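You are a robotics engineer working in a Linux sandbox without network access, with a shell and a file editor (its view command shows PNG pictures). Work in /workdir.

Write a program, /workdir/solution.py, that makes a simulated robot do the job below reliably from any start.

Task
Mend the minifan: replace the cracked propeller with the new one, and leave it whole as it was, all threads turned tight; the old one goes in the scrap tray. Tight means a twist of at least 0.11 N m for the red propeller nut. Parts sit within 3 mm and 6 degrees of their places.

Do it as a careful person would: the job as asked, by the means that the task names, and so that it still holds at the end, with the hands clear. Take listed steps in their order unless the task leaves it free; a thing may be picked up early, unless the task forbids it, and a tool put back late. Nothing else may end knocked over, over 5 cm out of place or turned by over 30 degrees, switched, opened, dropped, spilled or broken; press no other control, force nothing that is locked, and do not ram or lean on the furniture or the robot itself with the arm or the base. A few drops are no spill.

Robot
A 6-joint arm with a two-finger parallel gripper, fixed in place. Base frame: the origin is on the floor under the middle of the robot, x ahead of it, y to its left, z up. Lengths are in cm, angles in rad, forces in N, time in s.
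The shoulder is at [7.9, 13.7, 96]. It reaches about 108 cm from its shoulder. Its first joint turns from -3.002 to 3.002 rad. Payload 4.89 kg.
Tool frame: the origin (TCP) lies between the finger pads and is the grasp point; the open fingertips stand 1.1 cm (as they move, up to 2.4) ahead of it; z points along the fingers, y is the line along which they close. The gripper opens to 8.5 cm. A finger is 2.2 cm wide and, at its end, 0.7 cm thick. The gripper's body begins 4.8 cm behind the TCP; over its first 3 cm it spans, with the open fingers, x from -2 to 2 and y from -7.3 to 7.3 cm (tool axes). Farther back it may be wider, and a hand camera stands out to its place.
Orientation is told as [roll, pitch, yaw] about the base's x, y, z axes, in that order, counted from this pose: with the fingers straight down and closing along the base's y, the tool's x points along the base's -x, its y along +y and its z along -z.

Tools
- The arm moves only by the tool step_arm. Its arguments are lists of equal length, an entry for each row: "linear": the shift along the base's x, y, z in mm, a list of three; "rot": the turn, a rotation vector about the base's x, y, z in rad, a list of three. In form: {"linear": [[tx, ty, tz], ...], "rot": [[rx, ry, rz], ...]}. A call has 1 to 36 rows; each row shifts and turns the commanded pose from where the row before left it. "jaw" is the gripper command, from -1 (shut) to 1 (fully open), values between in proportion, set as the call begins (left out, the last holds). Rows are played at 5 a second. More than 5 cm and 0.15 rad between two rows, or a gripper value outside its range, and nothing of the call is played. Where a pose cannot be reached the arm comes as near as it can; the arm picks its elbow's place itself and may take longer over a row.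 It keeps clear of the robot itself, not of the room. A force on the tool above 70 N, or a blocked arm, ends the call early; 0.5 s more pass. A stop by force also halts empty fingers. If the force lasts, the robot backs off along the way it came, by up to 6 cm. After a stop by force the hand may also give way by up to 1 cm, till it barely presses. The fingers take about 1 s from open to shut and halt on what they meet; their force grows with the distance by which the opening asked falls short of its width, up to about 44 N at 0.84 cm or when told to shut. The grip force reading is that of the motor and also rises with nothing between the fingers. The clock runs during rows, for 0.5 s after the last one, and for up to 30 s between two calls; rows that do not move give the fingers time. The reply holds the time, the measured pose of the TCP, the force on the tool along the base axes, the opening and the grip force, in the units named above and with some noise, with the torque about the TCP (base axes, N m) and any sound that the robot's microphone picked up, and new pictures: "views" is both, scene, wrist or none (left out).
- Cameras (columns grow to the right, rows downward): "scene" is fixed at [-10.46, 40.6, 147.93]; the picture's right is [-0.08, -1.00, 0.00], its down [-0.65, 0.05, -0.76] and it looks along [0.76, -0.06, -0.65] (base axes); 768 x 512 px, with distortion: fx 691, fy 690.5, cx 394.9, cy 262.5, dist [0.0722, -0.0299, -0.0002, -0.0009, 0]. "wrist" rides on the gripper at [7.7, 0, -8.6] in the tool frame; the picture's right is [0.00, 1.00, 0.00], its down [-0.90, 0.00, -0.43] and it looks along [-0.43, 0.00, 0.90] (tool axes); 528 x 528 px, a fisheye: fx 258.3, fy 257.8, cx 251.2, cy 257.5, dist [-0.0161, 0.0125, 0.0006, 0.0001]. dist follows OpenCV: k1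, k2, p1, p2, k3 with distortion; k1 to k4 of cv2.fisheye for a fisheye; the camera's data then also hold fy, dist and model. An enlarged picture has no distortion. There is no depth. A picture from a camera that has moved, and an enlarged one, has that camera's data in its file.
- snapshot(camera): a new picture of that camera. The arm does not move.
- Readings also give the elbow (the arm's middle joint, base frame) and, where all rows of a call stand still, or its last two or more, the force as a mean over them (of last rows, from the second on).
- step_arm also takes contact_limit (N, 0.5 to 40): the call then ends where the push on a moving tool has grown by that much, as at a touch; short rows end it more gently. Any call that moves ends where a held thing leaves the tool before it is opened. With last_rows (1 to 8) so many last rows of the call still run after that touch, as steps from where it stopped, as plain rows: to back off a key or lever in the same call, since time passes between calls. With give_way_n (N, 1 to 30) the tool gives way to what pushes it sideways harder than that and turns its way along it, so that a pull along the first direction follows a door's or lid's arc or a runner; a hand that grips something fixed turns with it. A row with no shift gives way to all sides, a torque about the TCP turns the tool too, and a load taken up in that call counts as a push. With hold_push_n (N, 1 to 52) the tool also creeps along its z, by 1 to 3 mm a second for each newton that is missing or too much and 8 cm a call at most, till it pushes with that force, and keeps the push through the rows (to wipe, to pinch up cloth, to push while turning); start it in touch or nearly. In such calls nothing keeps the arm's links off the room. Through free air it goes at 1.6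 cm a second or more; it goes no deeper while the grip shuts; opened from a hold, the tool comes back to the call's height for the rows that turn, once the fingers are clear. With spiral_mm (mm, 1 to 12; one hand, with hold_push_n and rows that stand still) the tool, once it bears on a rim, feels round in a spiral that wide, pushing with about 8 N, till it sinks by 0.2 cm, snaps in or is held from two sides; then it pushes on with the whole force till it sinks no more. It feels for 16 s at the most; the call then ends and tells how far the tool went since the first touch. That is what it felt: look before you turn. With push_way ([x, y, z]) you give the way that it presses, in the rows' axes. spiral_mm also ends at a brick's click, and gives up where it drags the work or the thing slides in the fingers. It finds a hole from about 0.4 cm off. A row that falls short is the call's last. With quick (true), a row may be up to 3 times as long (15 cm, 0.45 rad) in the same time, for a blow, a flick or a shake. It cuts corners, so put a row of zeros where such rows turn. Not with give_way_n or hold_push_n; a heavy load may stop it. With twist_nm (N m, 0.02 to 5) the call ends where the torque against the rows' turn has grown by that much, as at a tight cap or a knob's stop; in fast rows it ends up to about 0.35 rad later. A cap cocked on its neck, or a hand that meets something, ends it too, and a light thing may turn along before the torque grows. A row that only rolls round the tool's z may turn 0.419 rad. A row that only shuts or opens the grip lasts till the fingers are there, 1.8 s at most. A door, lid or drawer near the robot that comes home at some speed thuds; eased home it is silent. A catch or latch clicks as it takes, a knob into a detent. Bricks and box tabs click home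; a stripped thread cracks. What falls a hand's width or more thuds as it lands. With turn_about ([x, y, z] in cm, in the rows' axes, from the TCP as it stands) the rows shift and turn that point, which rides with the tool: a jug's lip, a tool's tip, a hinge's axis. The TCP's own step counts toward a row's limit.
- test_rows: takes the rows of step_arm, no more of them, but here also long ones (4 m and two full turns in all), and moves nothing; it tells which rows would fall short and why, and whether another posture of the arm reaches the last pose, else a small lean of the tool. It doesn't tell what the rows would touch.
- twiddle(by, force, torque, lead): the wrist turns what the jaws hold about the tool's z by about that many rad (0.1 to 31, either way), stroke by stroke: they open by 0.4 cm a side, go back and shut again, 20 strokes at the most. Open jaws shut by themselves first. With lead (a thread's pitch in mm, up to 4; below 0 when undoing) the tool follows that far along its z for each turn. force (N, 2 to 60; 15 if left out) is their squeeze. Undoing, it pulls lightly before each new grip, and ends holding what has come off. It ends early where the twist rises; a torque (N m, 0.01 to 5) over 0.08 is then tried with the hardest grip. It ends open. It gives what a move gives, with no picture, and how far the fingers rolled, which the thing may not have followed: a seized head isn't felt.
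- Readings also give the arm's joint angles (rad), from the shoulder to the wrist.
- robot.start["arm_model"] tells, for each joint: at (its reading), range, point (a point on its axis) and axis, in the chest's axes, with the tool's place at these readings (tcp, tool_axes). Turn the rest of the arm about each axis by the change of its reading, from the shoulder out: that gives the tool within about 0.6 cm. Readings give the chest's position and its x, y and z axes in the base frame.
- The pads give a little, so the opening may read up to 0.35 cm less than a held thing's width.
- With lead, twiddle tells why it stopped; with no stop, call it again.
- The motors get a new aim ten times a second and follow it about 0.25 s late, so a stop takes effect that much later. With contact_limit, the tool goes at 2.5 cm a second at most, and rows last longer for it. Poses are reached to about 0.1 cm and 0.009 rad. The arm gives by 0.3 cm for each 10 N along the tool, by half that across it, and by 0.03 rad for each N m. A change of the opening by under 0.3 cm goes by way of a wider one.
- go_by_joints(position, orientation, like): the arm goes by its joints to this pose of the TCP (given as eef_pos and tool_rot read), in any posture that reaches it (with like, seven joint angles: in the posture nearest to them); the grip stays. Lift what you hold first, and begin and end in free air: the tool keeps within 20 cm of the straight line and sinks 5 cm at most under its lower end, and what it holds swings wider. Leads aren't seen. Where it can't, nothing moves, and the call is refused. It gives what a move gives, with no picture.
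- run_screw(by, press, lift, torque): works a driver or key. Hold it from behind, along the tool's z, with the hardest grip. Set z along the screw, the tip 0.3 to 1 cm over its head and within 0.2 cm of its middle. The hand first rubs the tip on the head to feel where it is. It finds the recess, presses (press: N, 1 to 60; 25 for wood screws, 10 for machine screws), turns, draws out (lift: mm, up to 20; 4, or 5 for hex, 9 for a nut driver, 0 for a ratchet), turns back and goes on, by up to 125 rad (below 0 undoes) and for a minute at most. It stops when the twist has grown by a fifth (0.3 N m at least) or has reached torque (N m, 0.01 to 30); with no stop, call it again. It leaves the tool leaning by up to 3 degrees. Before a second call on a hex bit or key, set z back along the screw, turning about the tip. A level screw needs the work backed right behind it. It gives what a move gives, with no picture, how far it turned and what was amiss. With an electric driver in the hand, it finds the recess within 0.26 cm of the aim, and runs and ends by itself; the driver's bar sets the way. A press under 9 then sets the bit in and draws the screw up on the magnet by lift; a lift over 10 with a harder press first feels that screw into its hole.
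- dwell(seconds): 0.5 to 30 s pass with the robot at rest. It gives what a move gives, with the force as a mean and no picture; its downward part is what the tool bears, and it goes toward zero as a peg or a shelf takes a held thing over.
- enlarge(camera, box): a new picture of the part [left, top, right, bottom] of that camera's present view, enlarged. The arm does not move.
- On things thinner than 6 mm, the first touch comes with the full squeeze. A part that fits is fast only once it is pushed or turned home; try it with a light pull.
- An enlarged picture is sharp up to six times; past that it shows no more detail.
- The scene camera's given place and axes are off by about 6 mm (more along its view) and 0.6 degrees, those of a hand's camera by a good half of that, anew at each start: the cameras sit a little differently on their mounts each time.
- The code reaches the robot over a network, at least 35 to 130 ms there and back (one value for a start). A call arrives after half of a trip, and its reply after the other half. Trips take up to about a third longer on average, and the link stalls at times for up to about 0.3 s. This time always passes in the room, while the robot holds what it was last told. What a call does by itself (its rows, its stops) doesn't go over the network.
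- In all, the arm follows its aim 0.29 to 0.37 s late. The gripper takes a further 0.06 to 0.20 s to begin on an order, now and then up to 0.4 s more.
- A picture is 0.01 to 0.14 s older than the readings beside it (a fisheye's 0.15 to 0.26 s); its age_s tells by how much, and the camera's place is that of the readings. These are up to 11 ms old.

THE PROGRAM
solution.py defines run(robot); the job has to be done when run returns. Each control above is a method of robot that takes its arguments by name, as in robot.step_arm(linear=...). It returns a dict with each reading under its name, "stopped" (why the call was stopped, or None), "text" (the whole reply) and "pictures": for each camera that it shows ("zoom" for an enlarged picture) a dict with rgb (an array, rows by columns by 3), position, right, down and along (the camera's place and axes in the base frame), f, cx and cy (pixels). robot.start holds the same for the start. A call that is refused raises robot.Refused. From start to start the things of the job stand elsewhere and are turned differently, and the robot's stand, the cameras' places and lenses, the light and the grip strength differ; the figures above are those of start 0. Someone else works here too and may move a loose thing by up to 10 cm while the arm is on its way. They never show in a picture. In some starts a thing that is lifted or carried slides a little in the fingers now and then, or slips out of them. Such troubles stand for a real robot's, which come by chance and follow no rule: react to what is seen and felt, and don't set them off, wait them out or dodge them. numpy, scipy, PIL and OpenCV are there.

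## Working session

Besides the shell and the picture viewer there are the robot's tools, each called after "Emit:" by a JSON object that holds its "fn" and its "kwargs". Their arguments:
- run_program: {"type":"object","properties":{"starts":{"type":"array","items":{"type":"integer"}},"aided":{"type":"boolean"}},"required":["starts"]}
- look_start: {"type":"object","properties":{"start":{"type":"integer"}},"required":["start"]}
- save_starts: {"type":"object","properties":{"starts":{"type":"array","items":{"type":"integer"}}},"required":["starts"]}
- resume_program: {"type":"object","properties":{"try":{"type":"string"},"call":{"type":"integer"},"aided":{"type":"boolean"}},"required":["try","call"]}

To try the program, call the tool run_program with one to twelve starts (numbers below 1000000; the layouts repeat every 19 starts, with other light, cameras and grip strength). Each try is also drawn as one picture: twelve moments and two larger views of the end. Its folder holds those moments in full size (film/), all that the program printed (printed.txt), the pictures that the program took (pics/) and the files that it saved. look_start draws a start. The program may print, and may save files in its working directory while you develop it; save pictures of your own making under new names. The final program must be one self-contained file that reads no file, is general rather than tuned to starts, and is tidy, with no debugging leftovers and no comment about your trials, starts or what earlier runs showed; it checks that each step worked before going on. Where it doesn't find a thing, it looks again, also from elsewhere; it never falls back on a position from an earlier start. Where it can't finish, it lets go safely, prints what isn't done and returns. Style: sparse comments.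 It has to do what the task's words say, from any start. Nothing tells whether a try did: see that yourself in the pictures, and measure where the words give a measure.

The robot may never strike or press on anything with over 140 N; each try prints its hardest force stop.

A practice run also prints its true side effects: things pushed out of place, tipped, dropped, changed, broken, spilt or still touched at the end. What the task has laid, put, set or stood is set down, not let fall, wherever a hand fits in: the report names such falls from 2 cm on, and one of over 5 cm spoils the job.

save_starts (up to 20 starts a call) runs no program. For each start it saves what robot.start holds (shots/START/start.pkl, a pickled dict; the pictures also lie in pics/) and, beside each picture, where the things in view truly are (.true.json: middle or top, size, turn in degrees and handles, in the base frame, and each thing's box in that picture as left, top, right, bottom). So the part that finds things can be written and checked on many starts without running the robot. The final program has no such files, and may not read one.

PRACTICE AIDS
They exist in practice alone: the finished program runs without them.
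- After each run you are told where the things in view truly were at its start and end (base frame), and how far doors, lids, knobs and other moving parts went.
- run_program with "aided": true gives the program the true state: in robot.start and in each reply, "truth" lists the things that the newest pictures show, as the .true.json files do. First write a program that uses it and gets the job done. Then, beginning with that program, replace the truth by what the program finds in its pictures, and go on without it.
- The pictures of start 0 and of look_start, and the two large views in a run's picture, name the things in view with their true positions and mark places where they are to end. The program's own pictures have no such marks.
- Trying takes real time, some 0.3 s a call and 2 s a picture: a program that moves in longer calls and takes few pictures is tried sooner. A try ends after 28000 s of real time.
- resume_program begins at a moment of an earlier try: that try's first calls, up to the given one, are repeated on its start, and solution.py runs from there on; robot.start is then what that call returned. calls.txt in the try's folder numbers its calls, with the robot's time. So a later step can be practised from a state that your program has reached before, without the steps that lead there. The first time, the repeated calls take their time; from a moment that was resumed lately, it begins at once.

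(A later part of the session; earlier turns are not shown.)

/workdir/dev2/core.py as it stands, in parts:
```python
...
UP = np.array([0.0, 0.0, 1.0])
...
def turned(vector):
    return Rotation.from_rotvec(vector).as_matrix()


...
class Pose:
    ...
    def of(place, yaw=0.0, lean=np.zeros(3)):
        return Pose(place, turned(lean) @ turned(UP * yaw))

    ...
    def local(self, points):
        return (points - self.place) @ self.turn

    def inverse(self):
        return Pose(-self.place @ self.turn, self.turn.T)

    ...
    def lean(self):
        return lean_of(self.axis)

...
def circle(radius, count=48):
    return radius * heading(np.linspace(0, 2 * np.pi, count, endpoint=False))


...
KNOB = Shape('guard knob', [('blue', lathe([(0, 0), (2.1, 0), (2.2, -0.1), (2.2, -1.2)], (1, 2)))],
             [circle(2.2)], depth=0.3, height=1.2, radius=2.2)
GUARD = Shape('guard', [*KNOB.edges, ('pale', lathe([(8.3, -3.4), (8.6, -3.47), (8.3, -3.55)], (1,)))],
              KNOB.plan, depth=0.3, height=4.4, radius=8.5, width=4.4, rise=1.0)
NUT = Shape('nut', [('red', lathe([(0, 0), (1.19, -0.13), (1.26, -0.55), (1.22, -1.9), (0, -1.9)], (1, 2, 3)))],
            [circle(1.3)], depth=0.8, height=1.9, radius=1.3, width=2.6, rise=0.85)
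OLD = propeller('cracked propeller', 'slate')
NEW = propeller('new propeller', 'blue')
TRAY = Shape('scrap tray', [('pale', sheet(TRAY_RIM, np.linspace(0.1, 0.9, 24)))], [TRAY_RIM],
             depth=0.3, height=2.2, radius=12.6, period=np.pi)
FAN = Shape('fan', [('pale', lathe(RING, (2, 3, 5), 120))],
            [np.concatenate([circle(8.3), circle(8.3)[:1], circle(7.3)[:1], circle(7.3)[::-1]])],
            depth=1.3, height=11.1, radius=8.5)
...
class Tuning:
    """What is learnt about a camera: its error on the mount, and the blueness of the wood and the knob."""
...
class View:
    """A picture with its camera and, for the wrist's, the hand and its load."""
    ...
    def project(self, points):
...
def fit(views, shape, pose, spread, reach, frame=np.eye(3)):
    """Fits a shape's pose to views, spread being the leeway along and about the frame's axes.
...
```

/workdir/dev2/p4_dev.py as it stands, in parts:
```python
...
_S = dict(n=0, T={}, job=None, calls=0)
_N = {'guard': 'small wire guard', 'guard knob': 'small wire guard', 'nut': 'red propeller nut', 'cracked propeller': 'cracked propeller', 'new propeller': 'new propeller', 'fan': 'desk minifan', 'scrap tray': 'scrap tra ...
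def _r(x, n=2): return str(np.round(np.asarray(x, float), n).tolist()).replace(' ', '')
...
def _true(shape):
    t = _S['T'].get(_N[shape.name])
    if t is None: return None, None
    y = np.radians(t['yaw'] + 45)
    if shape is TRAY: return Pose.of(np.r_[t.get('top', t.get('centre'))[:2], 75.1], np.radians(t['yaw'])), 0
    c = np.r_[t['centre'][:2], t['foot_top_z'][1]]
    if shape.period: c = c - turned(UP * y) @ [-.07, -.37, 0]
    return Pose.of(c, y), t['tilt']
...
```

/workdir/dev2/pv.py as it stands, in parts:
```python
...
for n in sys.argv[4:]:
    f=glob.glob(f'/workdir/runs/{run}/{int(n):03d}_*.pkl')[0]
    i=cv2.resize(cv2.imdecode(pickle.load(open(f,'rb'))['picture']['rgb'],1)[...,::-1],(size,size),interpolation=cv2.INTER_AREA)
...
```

```bash
cd /workdir/runs && awk '/STATE 35/,/STATE 202/' 012_start4/printed.txt | cut -c1-260 | grep -v "spotted" | sed -n '1,22p;75,200p'
```

```text
STATE 35 remove_nut
  54.6 travel<grasp n3  [38.72,69.76,91.29] y0.95 e[-0.18,-0.19,-0.04] F[-0.1,0.0,0.4] T0.00 w6.04  
  56.7 travel<grasp n7 j [54.96,53.44,91.31] y0.65 e[0.12,0.02,-0.02] F[-0.3,0.9,-0.8] T0.01 w4.24  
  58.3 travel<grasp n4 j [54.84,53.47,88.81] y0.65 e[-0.0,0.05,-0.07] F[-0.1,-0.3,-0.7] T-0.01 w4.24  
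  PIC 13 confirm<grasp
    fit confirm<grasp nut [54.81,53.4,85.03] moved [-0.03,-0.01,0.0] tilt 0.0 q 0.97 ERR [0.01,0.0,0.03] truetilt 0
  59.5 grasp<fetch n1  [54.77,53.47,88.04] y0.65 e[-0.04,0.07,-0.04] F[0.3,0.1,0.7] T-0.01 w4.24  
  61.2 grasp<fetch n5 c [54.79,53.48,85.92] y0.65 e[-0.02,0.08,0.04] F[-0.1,-0.1,-0.2] T0.02 w4.24  
  62.8 grasp<fetch n1 j [54.83,53.43,85.93] y0.64 e[0.02,0.02,0.04] F[1.0,-1.9,-0.1] T0.09 w2.56  
  PIC 14 load_as_seen<grasp
    fit load_as_seen<grasp nut [54.87,53.45,84.95] moved [0.06,0.04,-0.08] tilt 0.2 q 0.90 ERR [0.07,0.05,-0.05] truetilt 0
  64.4 unscrew<fetch n1 j [54.72,53.42,85.93] y0.64 e[-0.09,0.01,0.04] F[0.7,0.7,-0.2] T0.01 w4.16  
  66.5 roll_to<unscrew n7  [54.75,53.38,85.93] y-2.15 e[-0.05,-0.04,0.04] F[0.3,0.0,0.3] T-0.01 w4.16  
  68.1 unscrew<fetch n1 j [54.78,53.37,85.95] y-2.15 e[-0.01,-0.04,0.05] F[1.3,-0.9,1.1] T0.10 w2.57  
  69.5 unscrew<fetch n3 h [54.79,53.38,85.94] y-2.15 e[-0.0,-0.03,0.04] F[-1.2,-1.6,12.3] T0.19 w2.57  
  72.5 unscrew<fetch n11 h [54.8,53.39,85.93] y-1.35 e[0.01,-0.02,-0.01] F[-1.5,-2.1,12.3] T-0.01 w2.57  
  76.0 unscrew<fetch n12 h [54.78,53.38,86.01] y-2.84 e[-0.01,-0.03,0.08] F[0.5,0.8,3.3] T0.00 w2.57  
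  77.5 pull_is_resisted<unscrew n8 c [54.78,53.38,86.01] y-2.83 e[-0.01,-0.03,-0.6] F[0.6,0.9,-0.1] T0.04 w2.57 row 4: the force on the tool  
  78.5 pull_is_resisted<unscrew n1  [54.77,53.37,86.01] y-2.84 e[-0.02,-0.04,0.0] F[-0.6,2.6,-0.7] T0.01 w2.57  
  79.8 unscrew<fetch n1 j [54.78,53.29,86.0] y-2.84 e[-0.01,-0.12,-0.01] F[0.6,-0.5,-0.5] T0.02 w4.26  
  83.6 roll_to<unscrew n15  [54.82,53.35,85.99] y-2.16 e[0.03,-0.02,-0.02] F[-0.4,-0.8,-0.3] T-0.02 w4.26  
  85.0 unscrew<fetch n1 j [54.79,53.37,85.98] y-2.16 e[-0.01,0.01,-0.02] F[-0.7,-0.1,0.9] T0.02 w2.57  
  PIC 19 remove_nut<<module>
    fit remove_nut<<module> cracked propeller [54.85,53.39,83.13] moved [0.07,0.07,-0.0] tilt 0.0 q 0.99 ERR [0.08,0.02,0.03] truetilt 0
    fit remove_nut<<module> cracked propeller [54.85,53.39,83.13] moved [0.07,0.07,-0.0] tilt 0.0 q 0.99 ERR [0.08,0.02,0.03] truetilt 0
    fit remove_nut<<module> cracked propeller [54.85,53.39,83.13] moved [0.07,0.07,-0.0] tilt 0.0 q 0.99 ERR [0.08,0.02,0.03] truetilt 0
    fit remove_nut<<module> cracked propeller [54.85,53.39,83.13] moved [0.07,0.07,-0.0] tilt 0.0 q 0.99 ERR [0.08,0.02,0.03] truetilt 0
    fit remove_nut<<module> cracked propeller [54.84,53.39,83.13] moved [0.07,0.07,-0.0] tilt 0.0 q 0.99 ERR [0.07,0.02,0.03] truetilt 0
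    fit remove_nut<<module> cracked propeller [54.85,53.39,83.13] moved [0.07,0.07,-0.0] tilt 0.0 q 0.99 ERR [0.08,0.02,0.03] truetilt 0
    fit remove_nut<<module> cracked propeller [54.85,53.39,83.13] moved [0.07,0.07,-0.0] tilt 0.0 q 0.99 ERR [0.08,0.02,0.03] truetilt 0
STATE 102 scrap_old
 179.2 travel<grasp n4 j [54.76,53.36,87.64] y0.64 e[-0.09,-0.03,-0.01] F[1.3,0.3,0.3] T-0.02 w4.97  
  PIC 20 confirm<grasp
    fit confirm<grasp cracked propeller [54.85,53.4,83.13] moved [0.0,0.01,0.0] tilt 0.0 q 0.97 ERR [0.08,0.03,0.03] truetilt 0
 180.4 grasp<fetch n1  [54.79,53.39,86.81] y0.64 e[-0.06,-0.01,-0.04] F[-0.8,0.2,0.1] T0.00 w4.97  
 182.1 grasp<fetch n5 c [54.67,53.36,84.47] y0.64 e[-0.18,-0.04,-0.18] F[0.7,0.4,-0.4] T0.05 w4.97  
 183.7 grasp<fetch n1 j [54.67,53.35,84.47] y0.65 e[-0.15,-0.04,-0.16] F[0.4,-0.5,0.5] T0.04 w3.36  
  PIC 21 load_as_seen<grasp
    fit load_as_seen<grasp cracked propeller [54.82,53.46,83.07] moved [0.01,0.0,-0.06] tilt 0.2 q 0.81 ERR [0.05,0.09,-0.23] truetilt 1
 186.3 fetch<scrap_old n8  [54.72,53.35,88.69] y0.65 e[-0.08,-0.04,-0.12] F[0.1,-0.7,-1.2] T0.05 w3.36  
 187.3 fetch<scrap_old n1  [54.62,53.37,91.23] y0.65 e[-0.17,-0.01,-0.1] F[-0.9,0.3,-0.2] T-0.05 w3.36  
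 190.7 travel<scrap_old n13  [84.88,24.76,91.27] y0.14 e[-0.14,0.1,-0.06] F[0.2,-0.3,-0.9] T0.02 w3.36  
  PIC 22 confirm<scrap_old
    fit confirm<scrap_old scrap tray [80.95,24.47,75.13] moved [-0.11,0.37,0.0] tilt 0.0 q 1.00 ERR [-0.05,0.07,0.03] truetilt 0
 192.0 travel<set_down n2  [80.66,24.31,91.28] y0.14 e[-0.13,-0.14,-0.05] F[-0.5,0.0,0.2] T-0.04 w3.36  
 194.0 travel<set_down n6  [80.49,24.53,80.27] y0.14 e[-0.3,0.08,-0.0] F[-0.3,0.0,-0.5] T-0.02 w3.36  
  PIC 23 load_as_seen<check_slide
    fit load_as_seen<check_slide cracked propeller [80.6,24.54,78.91] moved [-0.05,-0.01,-0.02] tilt 1.3 q 0.90 ERR [-0.03,0.05,-0.29] truetilt 2
    SLIDE cracked propeller [0.11,0.0,-1.29] tilt 1.3 was [0.17,0.0,-1.34] true [0.14,-0.06,-1.07] 2
 195.1 set_down<scrap_old n1  [80.57,24.51,80.05] y0.14 e[-0.18,0.07,0.03] F[-0.1,0.8,0.8] T-0.01 w3.36  
 196.9 set_down<scrap_old n5 c [80.66,24.41,77.8] y0.14 e[-0.14,-0.04,-0.02] F[0.4,0.1,-0.3] T-0.02 w3.36  
 198.7 set_down<scrap_old n12 c [80.75,24.44,77.11] y0.14 e[-0.03,-0.0,1.49] F[0.3,0.3,-0.5] T0.01 w3.36 row 6: the force on the tool  
 200.1 release<set_down n1 j [80.75,24.44,77.11] y0.14 e[-0.03,-0.0,-0.0] F[-0.2,-0.4,-0.5] T-0.02 w5.03  
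 201.6 release<set_down n4  [80.54,24.53,80.07] y0.14 e[-0.17,0.09,-0.04] F[0.6,0.5,0.1] T0.03 w5.03  
  PIC 24 confirm<set_down
    fit confirm<set_down cracked propeller [80.92,24.48,75.73] moved [0.04,0.02,0.0] tilt 0.0 q 0.95 ERR [-0.01,-0.01,0.03] truetilt 0
STATE 121 mount_new
 203.2 travel<mount_new n3  [80.66,24.33,91.13] y0.14 e[-0.01,-0.13,-0.2] F[0.2,-0.1,-0.3] T-0.02 w5.03  
 206.3 travel<mount_new n12 j [54.71,53.37,91.28] y0.64 e[-0.07,0.05,-0.05] F[0.3,-0.2,-0.9] T-0.01 w8.52  
  PIC 25 confirm_fan<mount_new
    fit confirm_fan<mount_new fan [54.77,53.36,84.03] moved [-0.01,0.04,-0.0] tilt 0.0 q 0.91 ERR [-0.03,-0.04,0.03] truetilt 0
 208.5 travel<grasp n6 j [71.13,39.26,91.34] y0.37 e[0.11,0.11,0.01] F[0.1,0.0,0.1] T0.01 w5.06  
 210.5 travel<grasp n6 j [71.08,39.25,80.02] y0.37 e[0.06,0.1,0.17] F[0.8,-0.1,0.8] T0.00 w5.06  
  PIC 26 confirm<grasp
    fit confirm<grasp new propeller [71.15,38.11,75.33] moved [0.14,-1.05,-0.0] tilt 0.0 q 0.05 ERR [5.74,-6.25,0.03] truetilt 0
Trying again: the new propeller is not where it was.
 212.0 travel<mount_new n3  [70.9,39.32,91.37] y0.37 e[-0.12,0.15,0.04] F[0.0,-0.2,-1.3] T0.02 w5.06  
 214.4 travel<mount_new n8 j [54.83,53.35,91.33] y0.64 e[0.06,-0.01,-0.0] F[-0.3,-0.2,-0.1] T-0.01 w8.52  
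  PIC 27 confirm_fan<mount_new
    fit confirm_fan<mount_new fan [54.8,53.34,84.03] moved [0.03,-0.02,-0.0] tilt 0.0 q 0.77 ERR [-0.0,-0.06,0.03] truetilt 0
 216.6 travel<search n6 j [55.97,44.99,100.32] y0.54 e[0.11,-0.22,-0.01] F[0.1,0.4,-0.1] T0.01 w8.52  
  PIC 28 search<pose_of
 219.3 travel<search n9 j [38.91,62.05,100.36] y0.88 e[-0.25,0.03,0.03] F[0.1,-0.5,0.5] T0.00 w8.52  
  PIC 29 search<pose_of
 224.7 travel<inspect n12  [65.57,44.34,91.48] y-0.24 e[0.13,0.08,0.15] F[0.0,0.7,-0.7] T-0.03 w8.52  
  PIC 30 inspect<search
 228.4 travel<inspect n14  [65.35,44.24,91.35] y1.15 e[-0.09,-0.02,0.02] F[0.6,0.1,0.2] T0.02 w8.52  
  PIC 31 inspect<search
    fit inspect<search new propeller [65.46,44.36,75.36] moved [0.02,0.1,0.07] tilt 0.0 q 0.94 ERR [0.05,-0.0,0.06] truetilt 0
    fit inspect<search new propeller [65.46,44.35,75.36] moved [0.0,-0.0,-0.0] tilt 0.1 q 0.94 ERR [0.05,-0.01,0.06] truetilt 0
 232.2 travel<grasp n14 j [65.45,44.4,79.9] y-0.34 e[-0.02,0.06,0.02] F[-0.6,-0.3,0.6] T-0.01 w5.03  
  PIC 32 confirm<grasp
    fit confirm<grasp new propeller [65.45,44.37,75.36] moved [-0.02,0.02,0.0] tilt 0.1 q 0.65 ERR [0.03,0.01,0.06] truetilt 0
 233.3 grasp<fetch n1  [65.43,44.49,79.05] y-0.34 e[-0.02,0.12,-0.03] F[-1.6,-0.5,0.4] T0.01 w5.03  
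 235.1 grasp<fetch n5 c [65.44,44.4,76.88] y-0.34 e[-0.01,0.03,0.0] F[-0.3,-0.2,0.1] T-0.03 w5.03  
 236.5 grasp<fetch n1 j [65.45,44.4,76.89] y-0.34 e[-0.0,0.03,0.01] F[0.8,0.4,-0.2] T-0.03 w3.38  
  PIC 33 load_as_seen<grasp
    fit load_as_seen<grasp new propeller [65.41,44.42,75.33] moved [-0.05,0.01,-0.03] tilt 0.3 q 0.46 ERR [-0.0,0.06,0.03] truetilt 0
 238.4 fetch<bring_to_fan n5  [65.45,44.48,91.47] y-0.34 e[-0.0,0.1,0.14] F[0.7,0.1,-0.6] T0.02 w3.38  
 241.0 travel<bring_to_fan n9  [62.3,43.27,91.33] y0.46 e[-0.11,0.09,-0.0] F[-0.6,0.7,-0.8] T-0.01 w3.38  
  PIC 34 confirm_fan<bring_to_fan
    fit confirm_fan<bring_to_fan fan [54.95,53.52,84.03] moved [0.16,0.18,0.0] tilt 0.0 q 0.76 ERR [-0.05,0.02,0.03] truetilt 0
 243.2 travel<bring_to_fan n6  [54.78,53.46,91.4] y-0.23 e[-0.0,0.12,0.07] F[-0.6,-0.1,-0.3] T0.02 w3.38  
 244.7 travel<bring_to_fan n4  [54.66,53.36,89.33] y-0.23 e[-0.12,0.02,0.17] F[-0.4,-0.5,-0.5] T0.00 w3.38  
  PIC 35 load_as_seen<check_slide
    fit load_as_seen<check_slide new propeller [54.84,53.33,87.57] moved [0.16,-0.04,-0.23] tilt 1.9 q 0.77 ERR [-0.04,0.06,-1.83] truetilt 12
    SLIDE new propeller [0.22,0.0,-1.74] tilt 1.3 was [0.01,0.0,-1.53] true [0.23,-0.04,0.07] 12
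 246.5 travel<bring_to_fan n4  [54.52,53.36,89.43] y-0.24 e[-0.09,-0.01,0.06] F[0.3,-0.2,-1.6] T-0.02 w3.38  
 248.6 lower<mount_new n18 c [54.46,53.41,87.95] y-0.24 e[-0.15,0.04,3.88] F[1.3,0.3,0.9] T0.02 w3.38 row 8: the force on the tool  
 253.7 feel_for_shaft<mount_new n3 hs [54.7,53.56,86.94] y-0.23 e[0.09,0.19,-1.01] F[0.3,-0.1,0.9] T0.02 w3.38 row 3: it sank and bears again, or is held from two sides; the commanded pose is now the measured one 
 255.0 lower<mount_new n10 c [54.73,53.53,86.85] y-0.23 e[0.03,-0.03,2.78] F[2.0,0.8,-0.4] T0.02 w3.38 row 4: the force on the tool  
Trying again: the new propeller does not slide onto the shaft.
 256.2 fetch<bring_to_fan n2  [54.72,53.53,91.29] y-0.23 e[0.02,-0.03,-0.04] F[0.6,-0.1,0.1] T0.06 w3.38  
 259.1 travel<bring_to_fan n11  [47.22,63.46,91.3] y0.81 e[0.04,-0.04,-0.03] F[0.3,0.3,-0.2] T-0.07 w3.38  
  PIC 36 confirm_fan<bring_to_fan
    fit confirm_fan<bring_to_fan fan [54.89,53.43,84.03] moved [0.1,0.09,0.0] tilt 0.0 q 0.80 ERR [-0.11,-0.07,0.03] truetilt 0
 261.9 travel<bring_to_fan n9  [54.56,53.31,91.41] y-0.22 e[-0.05,-0.06,0.08] F[-0.4,1.0,0.2] T-0.01 w3.38  
 263.5 travel<bring_to_fan n4  [54.57,53.35,89.45] y-0.23 e[-0.04,-0.02,0.08] F[-1.2,0.7,0.0] T-0.02 w3.38  
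  PIC 37 load_as_seen<check_slide
    fit load_as_seen<check_slide new propeller [54.74,53.32,87.66] moved [-0.02,0.0,-0.05] tilt 1.3 q 0.77 ERR [0.06,0.05,-1.54] truetilt 9
    SLIDE new propeller [0.25,0.01,-1.76] tilt 2.1 was [0.01,0.0,-1.53] true [0.13,-0.06,-0.25] 9
 265.2 travel<bring_to_fan n4  [54.57,53.35,89.45] y-0.23 e[-0.04,-0.02,0.05] F[0.1,-0.2,0.4] T-0.02 w3.38  
 267.6 lower<mount_new n18 c [54.71,53.48,87.75] y-0.23 e[0.1,0.11,3.65] F[2.6,1.0,-0.3] T0.01 w3.38 row 9: the force on the tool  
 271.0 feel_for_shaft<mount_new n3 hs [54.81,53.49,86.83] y-0.23 e[0.21,0.12,-0.92] F[1.3,0.2,0.3] T0.00 w3.38 row 3: it sank and bears again, or is held from two sides; the commanded pose is now the measured one 
 272.3 lower<mount_new n10 c [54.87,53.49,86.7] y-0.23 e[0.06,0.0,2.6] F[1.4,1.1,-1.4] T0.01 w3.38 row 3: the force on the tool  
Trying again: the new propeller does not slide onto the shaft.
 273.5 fetch<bring_to_fan n2  [54.94,53.33,91.53] y-0.23 e[0.13,-0.16,0.2] F[-0.2,-0.1,0.3] T-0.02 w3.38  
 276.4 travel<bring_to_fan n11  [47.17,63.65,91.4] y0.82 e[-0.01,0.15,0.07] F[0.6,0.1,-0.3] T-0.01 w3.38  
  PIC 38 confirm_fan<bring_to_fan
    fit confirm_fan<bring_to_fan fan [54.88,53.47,84.03] moved [0.08,0.13,0.0] tilt 0.0 q 0.79 ERR [-0.12,-0.03,0.03] truetilt 0
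 279.2 travel<bring_to_fan n9  [54.56,53.48,91.42] y-0.23 e[-0.05,0.11,0.09] F[0.1,0.1,-0.9] T-0.04 w3.38  
 280.8 travel<bring_to_fan n4  [54.58,53.36,89.53] y-0.23 e[-0.03,-0.01,0.13] F[-0.9,0.2,-0.8] T0.03 w3.38  
  PIC 39 load_as_seen<check_slide
    fit load_as_seen<check_slide new propeller [54.65,53.35,87.77] moved [-0.12,0.03,0.0] tilt 1.1 q 0.82 ERR [0.07,-0.02,-1.33] truetilt 8
    SLIDE new propeller [0.18,0.01,-1.73] tilt 2.6 was [0.01,0.0,-1.53] true [0.01,0.01,-0.43] 8
 282.5 travel<bring_to_fan n4  [54.68,53.37,89.39] y-0.23 e[-0.02,0.02,0.02] F[-0.1,-0.1,-0.2] T0.03 w3.38  
 284.8 lower<mount_new n18 c [54.73,53.41,87.87] y-0.23 e[0.03,0.06,3.8] F[0.1,0.1,-0.1] T0.00 w3.38 row 9: the force on the tool  
 293.8 feel_for_shaft<mount_new n3 hs [54.98,53.48,86.19] y-0.23 e[0.29,0.13,-1.68] F[-0.5,-0.4,0.6] T-0.05 w3.38 row 3: it sank and bears again, or is held from two sides; the commanded pose is now the measured one 
 296.2 lower<mount_new n8 c [55.02,53.48,84.72] y-0.23 e[0.04,0.0,0.65] F[0.2,-0.8,1.6] T0.01 w3.38 row 8: the force on the tool  
 297.6 release<mount_new n1 j [55.02,53.48,84.72] y-0.23 e[0.04,0.0,-0.0] F[-0.2,-0.2,0.2] T0.00 w4.96  
 299.2 release<mount_new n4  [55.09,53.54,87.78] y-0.23 e[-0.07,0.08,0.06] F[-0.5,-0.5,0.0] T0.02 w4.96  
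 300.9 travel<inspect n5  [54.79,53.4,91.37] y-0.05 e[-0.01,0.06,0.04] F[0.5,0.6,0.3] T-0.04 w4.96  
  PIC 40 inspect<confirm_seated
 304.7 travel<inspect n14  [54.86,53.35,91.38] y1.34 e[0.06,0.01,0.05] F[-0.1,0.2,-0.3] T-0.02 w4.96  
  PIC 41 inspect<confirm_seated
    fit inspect<confirm_seated new propeller [55.02,53.47,83.14] moved [0.23,0.13,0.01] tilt 0.0 q 0.93 ERR [0.04,0.1,0.04] truetilt 0
    fit inspect<confirm_seated new propeller [55.02,53.46,83.13] moved [0.0,-0.01,-0.01] tilt 0.3 q 0.93 ERR [0.05,0.09,0.03] truetilt 0
  PIC 42 confirm_fan<confirm_seated
    fit confirm_fan<confirm_seated fan [54.96,53.41,84.03] moved [0.17,0.07,0.0] tilt 0.0 q 0.91 ERR [0.06,0.01,0.03] truetilt 0
STATE 181 start_nut
 307.6 travel<grasp n9 j [67.45,27.93,91.52] y0.23 e[-0.0,0.07,0.19] F[0.3,-1.3,-0.6] T0.01 w4.17  
 309.6 travel<grasp n6 j [67.36,27.91,78.59] y0.23 e[-0.09,0.05,-0.09] F[-0.6,1.0,-0.5] T0.01 w4.17  
  PIC 43 confirm<grasp
    fit confirm<grasp nut [67.46,27.87,74.83] moved [0.01,0.01,-0.0] tilt 0.0 q 0.92 ERR [-0.04,-0.03,0.03] truetilt 0
 310.7 grasp<fetch n1  [67.48,27.91,77.85] y0.23 e[0.02,0.04,-0.03] F[-0.9,-0.3,-0.9] T0.00 w4.17  
 312.5 grasp<fetch n5 c [67.45,27.83,75.67] y0.23 e[-0.01,-0.04,-0.01] F[-0.5,0.5,-0.6] T0.00 w4.17  
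 313.9 grasp<fetch n1 j [67.44,27.84,75.64] y0.23 e[-0.02,-0.02,-0.04] F[0.8,0.7,0.3] T0.02 w2.56  
  PIC 44 load_as_seen<grasp
```

```bash
cd /workdir/runs && awk '/STATE 181/,/STATE 636/' 012_start4/printed.txt | cut -c1-170 | grep -v "spotted" | sed -n '9,62p'; echo ...; awk '/STATE 181/,/STATE 657/' 012_start4/printed.txt | cut -c1-170 | tail -62
```

```text
  PIC 44 load_as_seen<grasp
    fit load_as_seen<grasp nut [67.52,27.86,74.76] moved [0.06,0.01,-0.08] tilt 0.0 q 0.89 ERR [0.02,0.06,-0.04] truetilt 0
 316.0 fetch<bring_to_fan n6  [67.49,27.76,91.29] y0.23 e[0.03,-0.1,-0.04] F[-0.4,0.6,-0.6] T0.00 w2.56  
 318.4 travel<bring_to_fan n8  [59.14,47.59,91.29] y0.54 e[-0.2,0.02,-0.04] F[0.6,-0.3,0.2] T0.00 w2.56  
  PIC 45 confirm_fan<bring_to_fan
    fit confirm_fan<bring_to_fan fan [54.91,53.41,84.03] moved [-0.05,0.0,0.0] tilt 0.0 q 0.86 ERR [0.01,0.01,0.03] truetilt 0
 323.7 travel<bring_to_fan n22  [54.98,53.42,91.31] y-2.84 e[-0.01,-0.0,-0.02] F[-0.3,0.5,0.0] T0.04 w2.56  
 325.3 travel<bring_to_fan n4  [55.02,53.31,87.82] y-2.85 e[0.03,-0.11,-0.12] F[0.0,-0.6,-0.4] T0.02 w2.56  
  PIC 46 load_as_seen<check_slide
    fit load_as_seen<check_slide nut [55.01,53.31,86.91] moved [0.01,0.01,-0.1] tilt 0.4 q 0.97 ERR [0.01,0.01,-0.09] truetilt 0
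    SLIDE nut [-0.04,-0.01,-0.83] tilt 0.1 was [0.03,0.0,-0.81] true [0.03,0.0,-0.82] 0
 327.1 travel<bring_to_fan n4  [54.93,53.33,87.96] y-2.84 e[0.01,-0.06,-0.0] F[0.1,0.3,-0.3] T-0.03 w2.56  
 331.1 lower<start_nut n24 c [54.93,53.45,86.46] y-2.84 e[0.01,0.06,0.9] F[1.8,1.3,-1.1] T0.02 w2.56 row 17: the force on the tool 
 340.6 start_nut<<module> n40 ht [54.93,53.42,86.39] y-2.15 e[-0.01,0.05,-0.07] F[0.6,3.2,3.9] T0.02 w2.56  
 342.1 pull_is_resisted<start_nut n8 c [54.94,53.41,86.39] y-2.15 e[-0.0,0.04,-0.6] F[0.1,0.5,0.6] T0.00 w2.56 row 5: the force on the tool  
 343.1 pull_is_resisted<start_nut n1  [54.93,53.41,86.39] y-2.15 e[-0.01,0.04,-0.0] F[0.3,-1.2,-0.2] T0.00 w2.56  
 344.5 release<start_nut n1 j [54.93,53.41,86.39] y-2.15 e[-0.01,0.03,-0.0] F[-0.1,0.7,0.3] T0.00 w4.26  
 346.1 release<start_nut n4  [54.94,53.41,89.37] y-2.15 e[0.0,0.02,-0.02] F[0.1,0.5,0.3] T-0.03 w4.26  
STATE 202 tighten_nut
 351.5 travel<grasp n23 j [54.92,53.38,89.36] y0.64 e[-0.04,-0.03,-0.02] F[0.7,0.7,-0.9] T0.00 w4.26  
  PIC 47 confirm<grasp
    fit confirm<grasp nut [54.96,53.45,85.53] moved [-0.0,0.04,0.0] tilt 0.0 q 0.99 ERR [0.06,0.05,0.03] truetilt 0
 352.6 grasp<tighten_nut n1  [54.9,53.4,88.54] y0.64 e[-0.06,-0.05,-0.04] F[-0.4,0.4,-0.2] T0.00 w4.26  
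 354.4 grasp<tighten_nut n5 c [54.92,53.33,86.36] y0.64 e[-0.04,-0.12,-0.02] F[0.3,-0.4,0.5] T-0.01 w4.26  
 355.8 grasp<tighten_nut n1 j [54.89,53.37,86.36] y0.64 e[-0.06,-0.07,-0.02] F[-1.3,1.6,0.2] T0.00 w2.56  
  PIC 48 load_as_seen<grasp
    fit load_as_seen<grasp nut [55.03,53.48,85.45] moved [0.06,0.04,-0.08] tilt 0.4 q 0.93 ERR [0.13,0.08,-0.05] truetilt 0
 357.3 tighten_nut<<module> n1 j [54.95,53.34,86.37] y0.64 e[-0.0,-0.1,-0.01] F[0.3,-0.7,-0.1] T-0.01 w4.18  
 358.3 tighten_nut<<module> n1  [54.95,53.34,85.97] y0.64 e[-0.02,-0.1,-0.01] F[0.1,0.2,0.0] T0.01 w4.18  
 360.5 roll_to<tighten_nut n7  [54.87,53.45,86.03] y-2.85 e[-0.1,0.02,0.05] F[0.6,-0.1,0.2] T-0.01 w4.18  
 361.9 tighten_nut<<module> n1 j [54.88,53.43,86.05] y-2.84 e[-0.08,0.0,0.06] F[0.7,-0.9,-0.3] T0.02 w2.60  
 368.2 tighten_nut<<module> n28 ht [54.92,53.37,85.96] y-2.16 e[-0.03,-0.06,-0.03] F[0.9,-1.7,11.3] T0.01 w2.60  
 370.1 tighten_nut<<module> n1 j [54.92,53.37,85.96] y-2.16 e[-0.03,-0.06,0.0] F[0.0,0.1,0.1] T0.04 w4.17  
 371.0 tighten_nut<<module> n1  [54.9,53.49,85.36] y-2.16 e[-0.07,0.05,-0.62] F[-0.5,-0.6,0.1] T0.01 w4.17  
 374.8 roll_to<tighten_nut n15  [54.85,53.48,85.36] y-2.84 e[-0.1,0.03,-0.46] F[-0.4,-0.1,0.5] T0.03 w4.17  
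 376.4 tighten_nut<<module> n1 j [54.89,53.44,85.46] y-2.84 e[-0.04,-0.02,-0.27] F[-0.2,-1.5,2.2] T-0.03 w2.56  
 378.6 tighten_nut<<module> n28 ht [54.89,53.49,85.45] y2.50 e[-0.04,0.03,-0.28] F[0.7,0.7,1.3] T-0.06 w2.56 row 6: the torque grew by the 
 379.6 snug<tighten_nut n1 h [54.9,53.49,85.44] y2.48 e[0.01,0.0,-0.01] F[-1.5,-1.7,10.0] T0.04 w2.56  
 380.5 snug<tighten_nut n1 h [54.9,53.49,85.44] y2.45 e[0.01,0.0,0.0] F[-2.7,-2.1,12.4] T0.07 w2.56  
 381.5 snug<tighten_nut n1 h [54.9,53.49,85.44] y2.42 e[0.01,0.0,0.0] F[-1.8,-2.0,12.0] T0.07 w2.56  
 382.5 snug<tighten_nut n1 h [54.92,53.49,85.46] y2.39 e[0.03,0.0,0.02] F[-1.7,-0.7,12.2] T0.04 w2.56  
 383.5 snug<tighten_nut n1 h [54.93,53.49,85.46] y2.36 e[0.04,-0.0,0.0] F[-1.1,-1.0,12.7] T0.07 w2.56  
 384.4 snug<tighten_nut n1 h [54.93,53.49,85.46] y2.33 e[0.04,-0.0,0.0] F[-1.8,-1.4,13.4] T0.06 w2.56  
 385.4 snug<tighten_nut n1 h [54.93,53.5,85.46] y2.30 e[0.04,0.01,0.0] F[-2.4,-1.2,12.6] T0.11 w2.56  
 386.4 snug<tighten_nut n1 h [54.94,53.5,85.46] y2.27 e[0.05,0.01,0.0] F[-2.1,-1.4,13.1] T0.09 w2.56  
 387.4 snug<tighten_nut n1 h [54.94,53.5,85.46] y2.24 e[0.05,0.01,0.0] F[-2.7,-1.5,13.6] T0.10 w2.56  
 388.4 snug<tighten_nut n1 h [54.94,53.51,85.46] y2.21 e[0.05,0.02,0.0] F[-1.9,-0.5,12.3] T0.11 w2.56  
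 389.4 snug<tighten_nut n1 h [54.94,53.51,85.46] y2.18 e[0.05,0.02,0.0] F[-2.7,-1.3,12.2] T0.12 w2.56  
 390.3 snug<tighten_nut n1 h [54.95,53.51,85.46] y2.15 e[0.06,0.02,0.0] F[-1.3,-0.9,9.9] T0.08 w2.56  
 391.3 snug<tighten_nut n1 h [54.95,53.51,85.46] y2.12 e[0.06,0.02,0.0] F[-2.7,-1.0,11.9] T0.08 w2.56  
 392.3 snug<tighten_nut n1 h [54.95,53.52,85.46] y2.09 e[0.06,0.03,0.0] F[-1.9,-0.4,11.4] T0.09 w2.56  
 393.4 snug<tighten_nut n1 h [54.96,53.52,85.46] y2.06 e[0.07,0.03,0.0] F[-2.4,-1.0,12.2] T0.08 w2.56  
 394.4 snug<tighten_nut n1 h [54.96,53.52,85.46] y2.03 e[0.07,0.03,0.0] F[-1.8,-1.0,11.9] T0.05 w2.56  
 395.3 snug<tighten_nut n1 h [54.96,53.52,85.46] y2.00 e[0.07,0.03,0.0] F[-1.5,-1.7,10.5] T0.11 w2.56  
...
  PIC 53 confirm<grasp
    fit confirm<grasp nut [55.2,53.6,85.03] moved [-0.0,0.0,0.0] tilt 1.7 q 0.89 ERR [0.0,0.1,-0.07] truetilt 0
 822.9 grasp<tighten_nut n1  [55.24,53.69,87.93] y0.65 e[-0.03,0.04,-0.15] F[0.3,-0.4,0.5] T0.02 w4.17  
 824.6 grasp<tighten_nut n5 c [55.21,53.65,85.8] y0.65 e[-0.01,0.04,-0.08] F[0.8,-0.3,-0.8] T0.02 w4.17  
 826.2 grasp<tighten_nut n1 j [55.23,53.62,85.8] y0.64 e[0.01,0.0,-0.07] F[1.6,-1.5,1.0] T-0.01 w2.60  
  PIC 54 load_as_seen<grasp
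    fit load_as_seen<grasp nut [55.23,53.6,85.01] moved [0.03,0.0,-0.02] tilt 1.5 q 0.90 ERR [0.03,0.1,-0.09] truetilt 0
 827.8 tighten_nut<<module> n1 j [55.19,53.63,85.79] y0.64 e[-0.03,0.01,-0.08] F[0.1,0.3,-0.1] T-0.04 w4.19  
 828.7 tighten_nut<<module> n1  [55.16,53.59,85.83] y0.64 e[-0.04,-0.01,-0.15] F[0.6,-1.2,0.4] T0.02 w4.19  
 830.9 roll_to<tighten_nut n7  [55.17,53.58,85.83] y-2.84 e[-0.03,-0.02,-0.13] F[-0.3,0.4,-0.3] T0.01 w4.19  
 832.5 tighten_nut<<module> n1 j [55.18,53.55,85.86] y-2.84 e[-0.02,-0.05,-0.09] F[0.1,-1.1,-0.1] T0.01 w2.56  
 835.4 tighten_nut<<module> n28 ht [55.15,53.54,85.82] y1.53 e[-0.04,-0.05,-0.12] F[0.9,0.2,1.1] T-0.16 w2.56 row 12: the torque grew by th 
 836.3 snug<tighten_nut n1 h [55.16,53.54,85.81] y1.52 e[0.01,0.0,-0.01] F[-2.4,-1.9,10.7] T0.13 w2.56  
 837.3 snug<tighten_nut n1 h [55.16,53.54,85.81] y1.50 e[0.01,0.0,-0.0] F[-2.1,-2.2,12.7] T0.16 w2.56  
 838.3 snug<tighten_nut n1 h [55.16,53.55,85.81] y1.47 e[0.01,0.01,-0.0] F[-0.7,-2.2,10.9] T0.14 w2.56  
 839.3 snug<tighten_nut n1 h [55.16,53.54,85.81] y1.43 e[0.01,0.0,-0.0] F[-1.8,-2.6,12.2] T0.18 w2.56  
 840.3 snug<tighten_nut n1 h [55.16,53.54,85.81] y1.40 e[0.01,0.0,-0.0] F[-1.8,-2.3,13.0] T0.20 w2.56  
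 841.2 snug<tighten_nut n1 h [55.16,53.55,85.8] y1.38 e[0.01,0.01,-0.01] F[-2.4,-2.5,12.8] T0.14 w2.56  
 842.2 snug<tighten_nut n1 h [55.16,53.55,85.8] y1.35 e[0.01,0.01,-0.0] F[-1.9,-2.7,11.8] T0.18 w2.56  
 843.2 snug<tighten_nut n1 h [55.16,53.55,85.8] y1.32 e[0.01,0.01,-0.0] F[-1.5,-1.6,12.4] T0.36 w2.56  
 844.2 snug<tighten_nut n1 h [55.16,53.57,85.79] y1.30 e[0.01,0.03,-0.01] F[-1.8,-1.9,11.5] T0.42 w2.56  
 846.0 release<tighten_nut n1 j [55.16,53.57,85.79] y1.30 e[0.01,0.03,-0.0] F[-1.0,0.7,0.1] T-0.04 w4.27  
 847.5 release<tighten_nut n4  [55.09,53.55,88.19] y1.28 e[-0.06,-0.01,-0.6] F[-1.2,0.2,0.2] T0.02 w4.27  
 850.9 travel<inspect n13  [55.0,53.51,90.97] y-0.06 e[0.04,0.1,-0.36] F[0.6,0.1,0.7] T-0.03 w4.27  
  PIC 55 inspect<confirm_seated
 854.6 travel<inspect n14  [54.93,53.41,91.02] y1.34 e[-0.03,-0.0,-0.31] F[0.6,0.0,1.0] T0.02 w4.27  
  PIC 56 inspect<confirm_seated
    fit inspect<confirm_seated nut [55.21,53.62,84.96] moved [0.25,0.2,-0.07] tilt 0.0 q 0.95 ERR [0.01,0.02,-0.04] truetilt 0
    fit inspect<confirm_seated nut [55.23,53.65,84.96] moved [0.02,0.03,-0.0] tilt 2.4 q 0.97 ERR [0.03,0.05,-0.04] truetilt 0
  PIC 57 confirm_fan<confirm_seated
    fit confirm_fan<confirm_seated fan [55.21,53.52,84.03] moved [0.24,0.11,0.0] tilt 0.0 q 0.90 ERR [0.01,-0.08,0.03] truetilt 0
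STATE 636 mount_guard
 857.3 travel<grasp n7 j [39.1,69.98,91.27] y0.96 e[0.12,0.06,-0.06] F[0.6,-0.7,-0.5] T0.02 w6.02  
 859.2 travel<grasp n6 j [38.98,69.81,81.09] y0.96 e[0.0,-0.11,-0.24] F[-1.1,0.8,-0.8] T0.03 w6.02  
  PIC 58 confirm<grasp
    fit confirm<grasp guard [39.03,69.95,77.33] moved [0.06,0.04,-0.0] tilt 0.0 q 1.00 ERR [0.03,-0.05,0.03] truetilt 0
 860.4 grasp<fetch n1  [39.08,69.93,80.38] y0.96 e[0.05,-0.02,-0.15] F[0.0,1.2,0.1] T0.02 w6.02  
 862.2 grasp<fetch n5 c [39.14,70.0,78.22] y0.96 e[0.11,0.05,-0.11] F[0.8,-0.3,-0.6] T0.02 w6.02  
 864.4 grasp<fetch n1 j [39.13,69.99,78.24] y0.96 e[0.08,0.03,-0.08] F[0.2,-0.2,-0.9] T0.00 w4.37  
  PIC 59 load_as_seen<grasp
    fit load_as_seen<grasp guard [39.04,69.85,77.3] moved [-0.05,-0.07,-0.03] tilt 1.4 q 0.91 ERR [-0.06,-0.05,0.0] truetilt 0
 866.4 fetch<bring_to_fan n5  [38.99,69.95,91.01] y0.96 e[-0.07,-0.01,-0.32] F[0.2,0.0,-1.2] T0.03 w4.37  
 868.1 travel<bring_to_fan n5  [46.44,65.12,91.13] y0.84 e[-0.08,-0.01,-0.2] F[-0.2,-0.1,0.3] T0.04 w4.37  
  PIC 60 confirm_fan<bring_to_fan
    fit confirm_fan<bring_to_fan fan [55.13,53.51,84.03] moved [-0.08,-0.0,0.0] tilt 0.0 q 0.80 ERR [-0.07,-0.09,0.03] truetilt 0
 870.5 travel<bring_to_fan n7  [55.28,53.62,90.93] y0.64 e[0.01,0.05,-0.11] F[0.3,0.6,-1.9] T-0.01 w4.37  
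  PIC 61 load_as_seen<check_slide
    fit load_as_seen<check_slide guard [55.15,53.52,90.01] moved [-0.06,-0.05,-0.01] tilt 1.2 q 0.92 ERR [-0.05,0.02,0.01] truetilt 0
    SLIDE guard [-0.08,0.0,-0.89] tilt 0.0 was [-0.08,0.0,-0.91] true [-0.13,-0.05,-0.93] 0
 872.2 travel<bring_to_fan n4  [55.27,53.63,90.93] y0.65 e[0.0,0.06,-0.09] F[0.1,0.3,-1.5] T-0.01 w4.37  
 877.7 lower<mount_guard n24 c [55.26,53.64,88.15] y0.65 e[-0.01,0.07,0.63] F[-0.3,-1.3,0.1] T0.05 w4.37 row 24: the force on the tool heard: snap
 879.1 release<mount_guard n1 j [55.37,53.64,88.13] y0.65 e[0.1,0.07,-0.02] F[0.0,0.0,0.0] T0.00 w6.06  
 880.6 release<mount_guard n4  [55.45,53.65,91.06] y0.65 e[0.14,0.05,-0.08] F[-0.1,0.3,-0.5] T0.06 w6.06  
 883.2 travel<inspect n9  [55.2,53.5,93.19] y-0.06 e[-0.01,-0.02,-0.04] F[0.3,0.0,0.6] T-0.03 w6.06  
  PIC 62 inspect<confirm_seated
 887.0 travel<inspect n14  [55.21,53.54,93.2] y1.34 e[0.0,0.02,-0.03] F[1.1,0.1,-0.5] T-0.03 w6.06  
  PIC 63 inspect<confirm_seated
    fit inspect<confirm_seated guard [55.21,53.55,87.15] moved [0.01,0.03,-0.08] tilt 0.0 q 0.87 ERR [0.01,-0.05,-0.05] truetilt 0
    fit inspect<confirm_seated guard [55.19,53.53,87.16] moved [-0.03,-0.02,0.01] tilt 0.7 q 0.86 ERR [-0.01,-0.07,-0.04] truetilt 0
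  PIC 64 confirm_fan<confirm_seated
    fit confirm_fan<confirm_seated fan [55.19,53.48,84.03] moved [-0.01,-0.04,0.0] tilt 0.0 q 0.55 ERR [-0.01,-0.12,0.03] truetilt 0
STATE 657 withdraw
```

```bash
cd /workdir/dev2 && cat > ld.py <<'E'
import pickle,glob,cv2,numpy as np,time
from core import *
SH={x.name:x for x in (GUARD,NUT,OLD,NEW,TRAY,FAN,KNOB)}
N={'guard':'small wire guard','nut':'red propeller nut','cracked propeller':'cracked propeller','new propeller':'new propeller','fan':'desk minifan','scrap tray':'scrap tray'}
def load(run,n,past=False):
    f=glob.glob(f'/workdir/runs/{run}/{int(n):03d}_*.pkl')[0]
    d=pickle.load(open(f,'rb')); p=dict(d['picture']); p['rgb']=cv2.imdecode(p['rgb'],1)
    hand=Pose(*d['hand']); ld=d['load'] and (SH[d['load'][0]],Pose(*d['load'][1:]))
    v=View(p,Tuning(*d['tuning']),hand,d['width'],(ld[0],hand@ld[1]) if ld and past else None); v.d=d; v.ld=ld; v.f=f
    return v
def true(v,shape):
    t=v.d['truth'].get(N[shape.name])
    if t is None: return None,None
    y=np.radians(t['yaw']+45); c=np.r_[t['centre'][:2],t['foot_top_z'][1]]
    if shape.period: c=c-turned(UP*y)@[-.07,-.37,0]
    return Pose.of(c,y),t['tilt']
def r(x,n=2): return str(np.round(np.asarray(x,float),n).tolist()).replace(' ','')
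def draw(v,items,size=528):
    im=v.picture['rgb'][...,::-1].copy(); s=size/im.shape[1]; im=cv2.resize(im,(size,int(im.shape[0]*s)))
    for sh,p,c in items:
        for x,y in v.project(p(sh.points)): 
            if abs(x)<3000 and abs(y)<3000: cv2.circle(im,(int(x*s),int(y*s)),1,c,-1)
    return im
E
cat > u1.py <<'E'
from ld import *
import sys
for run in ('010_start1','011_start3','011_start10','012_start4'):
  for f in sorted(glob.glob(f'/workdir/runs/{run}/*load_as_seen*.pkl')):
    v=load(run,f.split('/')[-1][:3]); sh,ih=v.ld; t,tilt=true(v,sh)
    out=[]
    for tip in (0,-.25,.25):
        st=v.hand@Pose(ih.place*0,turned(np.array([0,tip,0])))@ih
        st=v.hand@Pose(ih.place,turned(np.array([0,tip,0]))@ih.turn)
        p,q=fit([v],sh,st,[.3,.02,.3,.005,.15,.02],.8,v.hand.turn); out.append((q,v.hand.inverse()@p))
    q,p=max(out,key=lambda x:x[0]+0.03*(x is out[0]))
    print(run,f.split('/')[-1][:3],sh.name[:5],'q',r([o[0] for o in out]),'tips',r([np.degrees(o[1].lean[1]) for o in out],1),'est',r(p.place),'was',r(ih.place),'true',t and r(v.hand.local(t.place)),tilt)
E
python u1.py
```

```text
011_start3 010 guard q [0.91,0.65,0.84] tips [-2.7,-26.3,1.1] est [-0.03,-0.0,-0.97] was [0.07,0.0,-0.99] true [0.19,0.04,-1.0] 0
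011_start3 011 guard q [0.93,0.76,0.79] tips [-2.5,-28.2,2.4] est [-0.03,-0.0,-0.96] was [0.07,0.0,-0.99] true [0.15,0.01,-0.97] 0
011_start3 014 nut q [0.86,0.83,0.9] tips [0.2,-6.0,4.9] est [0.2,0.0,-0.85] was [0.0,0.0,-0.76] true [0.06,0.04,-0.77] 0
011_start3 015 nut q [0.93,0.89,0.92] tips [-0.2,-5.5,5.2] est [0.01,0.0,-0.93] was [-0.0,-0.0,-0.85] true [-0.02,0.03,-0.87] 0
011_start3 016 nut q [0.93,0.91,0.93] tips [1.8,-4.1,6.1] est [0.02,0.01,-0.93] was [-0.0,-0.0,-0.85] true [-0.08,0.02,-0.81] 0
011_start3 021 crack q [0.96,0.96,0.93] tips [0.7,-0.2,2.0] est [-0.23,-0.0,-1.54] was [-0.23,0.0,-1.51] true [-0.17,0.01,-1.52] 0
011_start3 023 crack q [0.88,0.86,0.85] tips [0.5,-0.2,2.0] est [-0.23,-0.0,-1.49] was [-0.23,0.0,-1.51] true [-0.14,-0.06,-1.51] 0
011_start3 033 new p q [0.99,0.98,0.99] tips [-0.6,-1.8,-0.2] est [-0.1,-0.0,-1.38] was [-0.06,0.0,-1.44] true [-0.01,0.07,-1.34] 0
011_start3 035 new p q [0.88,0.85,0.88] tips [-1.0,-3.4,1.3] est [-0.09,0.0,-1.45] was [-0.06,0.0,-1.44] true [-0.05,0.05,-1.38] 0
011_start3 040 nut q [0.81,0.83,0.82] tips [-0.4,-6.4,5.1] est [0.02,0.01,-0.98] was [-0.03,0.0,-0.87] true [0.04,-0.0,-0.88] 1
011_start3 042 nut q [0.95,0.96,0.91] tips [-0.6,-6.3,4.8] est [0.04,0.01,-0.97] was [-0.03,0.0,-0.87] true [-0.01,0.0,-0.9] 1
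011_start3 044 nut q [0.92,0.92,0.97] tips [0.6,-4.8,4.9] est [0.01,-0.0,-0.9] was [-0.12,0.0,-0.85] true [-0.11,-0.0,-0.86] 0
011_start3 049 guard q [0.93,0.77,0.83] tips [-2.4,-27.7,1.5] est [-0.15,0.0,-0.94] was [-0.01,0.0,-0.99] true [0.04,-0.03,-1.0] 0
011_start3 051 guard q [0.91,0.54,0.78] tips [-2.5,-15.4,4.3] est [-0.18,-0.0,-0.97] was [-0.01,0.0,-0.99] true [0.02,0.01,-0.91] 0
011_start10 010 guard q [0.91,0.65,0.82] tips [-2.2,-25.1,1.8] est [-0.19,-0.0,-1.08] was [-0.08,0.0,-1.09] true [-0.03,-0.04,-1.08] 0
011_start10 011 guard q [0.93,0.84,0.85] tips [-1.8,-26.9,1.3] est [-0.18,0.0,-1.04] was [-0.08,0.0,-1.09] true [-0.04,-0.01,-1.0] 0
011_start10 014 nut q [0.88,0.95,0.92] tips [-0.8,-6.6,5.9] est [-0.19,0.02,-0.91] was [-0.05,0.0,-0.92] true [0.0,-0.03,-0.91] 0
011_start10 015 nut q [0.9,0.88,0.9] tips [0.3,-5.8,5.3] est [0.02,-0.01,-0.92] was [-0.0,-0.0,-0.85] true [-0.06,0.06,-0.85] 0
011_start10 016 nut q [0.86,0.88,0.89] tips [1.1,-5.5,7.2] est [0.01,0.01,-1.0] was [-0.0,-0.0,-0.85] true [-0.05,0.01,-0.82] 0
011_start10 021 crack q [0.94,0.94,0.9] tips [0.8,-0.8,2.3] est [0.02,-0.0,-1.55] was [0.02,0.0,-1.52] true [0.07,-0.0,-1.51] 0
011_start10 023 crack q [0.86,0.87,0.82] tips [0.4,-1.0,1.9] est [-0.02,-0.0,-1.49] was [0.02,0.0,-1.52] true [0.07,-0.04,-1.42] 0
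011_start10 027 new p q [0.97,0.97,0.97] tips [0.2,-1.8,0.7] est [-0.17,-0.0,-1.51] was [-0.16,0.0,-1.53] true [-0.07,0.04,-1.52] 0
011_start10 029 new p q [0.71,0.63,0.75] tips [-2.4,-7.5,2.5] est [-0.02,0.0,-1.52] was [-0.16,0.0,-1.53] true [-0.1,0.02,-1.49] 0
011_start10 034 nut q [0.83,0.8,0.82] tips [-0.2,-6.9,5.3] est [-0.05,0.0,-0.95] was [-0.11,0.0,-0.84] true [-0.05,-0.0,-0.83] 0
011_start10 036 nut q [0.92,0.95,0.93] tips [-2.2,-7.5,3.4] est [-0.21,-0.0,-0.79] was [-0.11,0.0,-0.84] true [-0.04,0.03,-0.78] 0
011_start10 038 nut q [0.88,0.84,0.86] tips [0.2,-5.9,6.4] est [0.04,0.02,-0.69] was [-0.0,0.0,-0.63] true [0.01,0.01,-0.62] 0
011_start10 043 guard q [0.93,0.82,0.51] tips [-2.0,-27.5,16.6] est [-0.14,0.0,-1.08] was [0.02,0.0,-1.11] true [0.05,0.03,-1.1] 0
012_start4 010 guard q [0.93,0.55,0.86] tips [-2.2,-16.0,3.2] est [-0.16,-0.0,-0.96] was [-0.03,0.0,-0.96] true [-0.05,0.02,-0.99] 0
012_start4 011 guard q [0.93,0.76,0.81] tips [-2.7,-28.6,2.8] est [-0.2,-0.0,-0.93] was [-0.03,0.0,-0.96] true [-0.07,0.0,-0.97] 0
012_start4 014 nut q [0.88,0.86,0.87] tips [0.8,-6.2,6.4] est [0.06,-0.01,-0.98] was [-0.03,0.0,-0.9] true [-0.04,-0.0,-0.93] 0
012_start4 015 nut q [0.95,0.95,0.98] tips [0.6,-5.7,6.1] est [0.13,-0.01,-1.04] was [-0.0,-0.0,-0.85] true [0.04,0.02,-0.97] 0
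012_start4 016 nut q [0.95,0.91,0.95] tips [-0.4,-7.5,5.0] est [0.09,0.0,-1.07] was [-0.0,-0.0,-0.85] true [0.03,-0.01,-0.94] 0
012_start4 021 crack q [0.81,0.74,0.8] tips [-0.4,-4.8,3.3] est [0.19,-0.01,-1.4] was [0.17,0.0,-1.34] true [0.09,-0.04,-1.17] 1
012_start4 023 crack q [0.9,0.89,0.89] tips [1.5,0.9,2.1] est [0.12,-0.0,-1.36] was [0.17,0.0,-1.34] true [0.14,-0.06,-1.07] 2
012_start4 033 new p q [0.46,0.48,0.45] tips [-1.1,-4.9,3.4] est [-0.05,-0.0,-1.53] was [0.01,0.0,-1.53] true [-0.02,-0.06,-1.59] 0
012_start4 035 new p q [0.94,0.94,0.85] tips [-9.8,-11.2,-6.2] est [-0.03,-0.0,-1.58] was [0.01,0.0,-1.53] true [0.23,-0.04,0.07] 12
012_start4 037 new p q [0.94,0.94,0.83] tips [-8.4,-9.7,-5.0] est [0.03,-0.0,-1.61] was [0.22,0.0,-1.74] true [0.13,-0.06,-0.25] 9
012_start4 039 new p q [0.95,0.95,0.85] tips [-7.8,-9.1,-4.6] est [-0.01,0.0,-1.62] was [0.25,0.01,-1.76] true [0.01,0.01,-0.43] 8
012_start4 044 nut q [0.89,0.88,0.89] tips [0.2,-6.1,4.6] est [0.09,-0.0,-0.88] was [0.03,0.0,-0.81] true [0.05,-0.05,-0.84] 0
012_start4 046 nut q [0.97,0.95,0.97] tips [0.6,-5.1,5.7] est [0.03,-0.01,-0.91] was [0.03,0.0,-0.81] true [0.03,0.0,-0.82] 0
012_start4 048 nut q [0.93,0.89,0.91] tips [1.8,-5.1,6.4] est [0.21,-0.0,-0.91] was [0.11,0.0,-0.83] true [0.03,0.01,-0.86] 0
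012_start4 054 nut q [0.9,0.86,0.9] tips [-0.5,-6.0,4.9] est [-0.01,-0.01,-0.79] was [-0.01,0.0,-0.77] true [-0.08,-0.08,-0.7] 0
012_start4 059 guard q [0.95,0.76,0.81] tips [-2.7,-28.9,2.0] est [-0.25,-0.0,-0.91] was [-0.08,0.0,-0.91] true [-0.09,-0.03,-0.94] 0
012_start4 061 guard q [0.95,0.56,0.84] tips [-2.7,-16.7,2.1] est [-0.24,-0.0,-0.89] was [-0.08,0.0,-0.91] true [-0.13,-0.05,-0.93] 0
```

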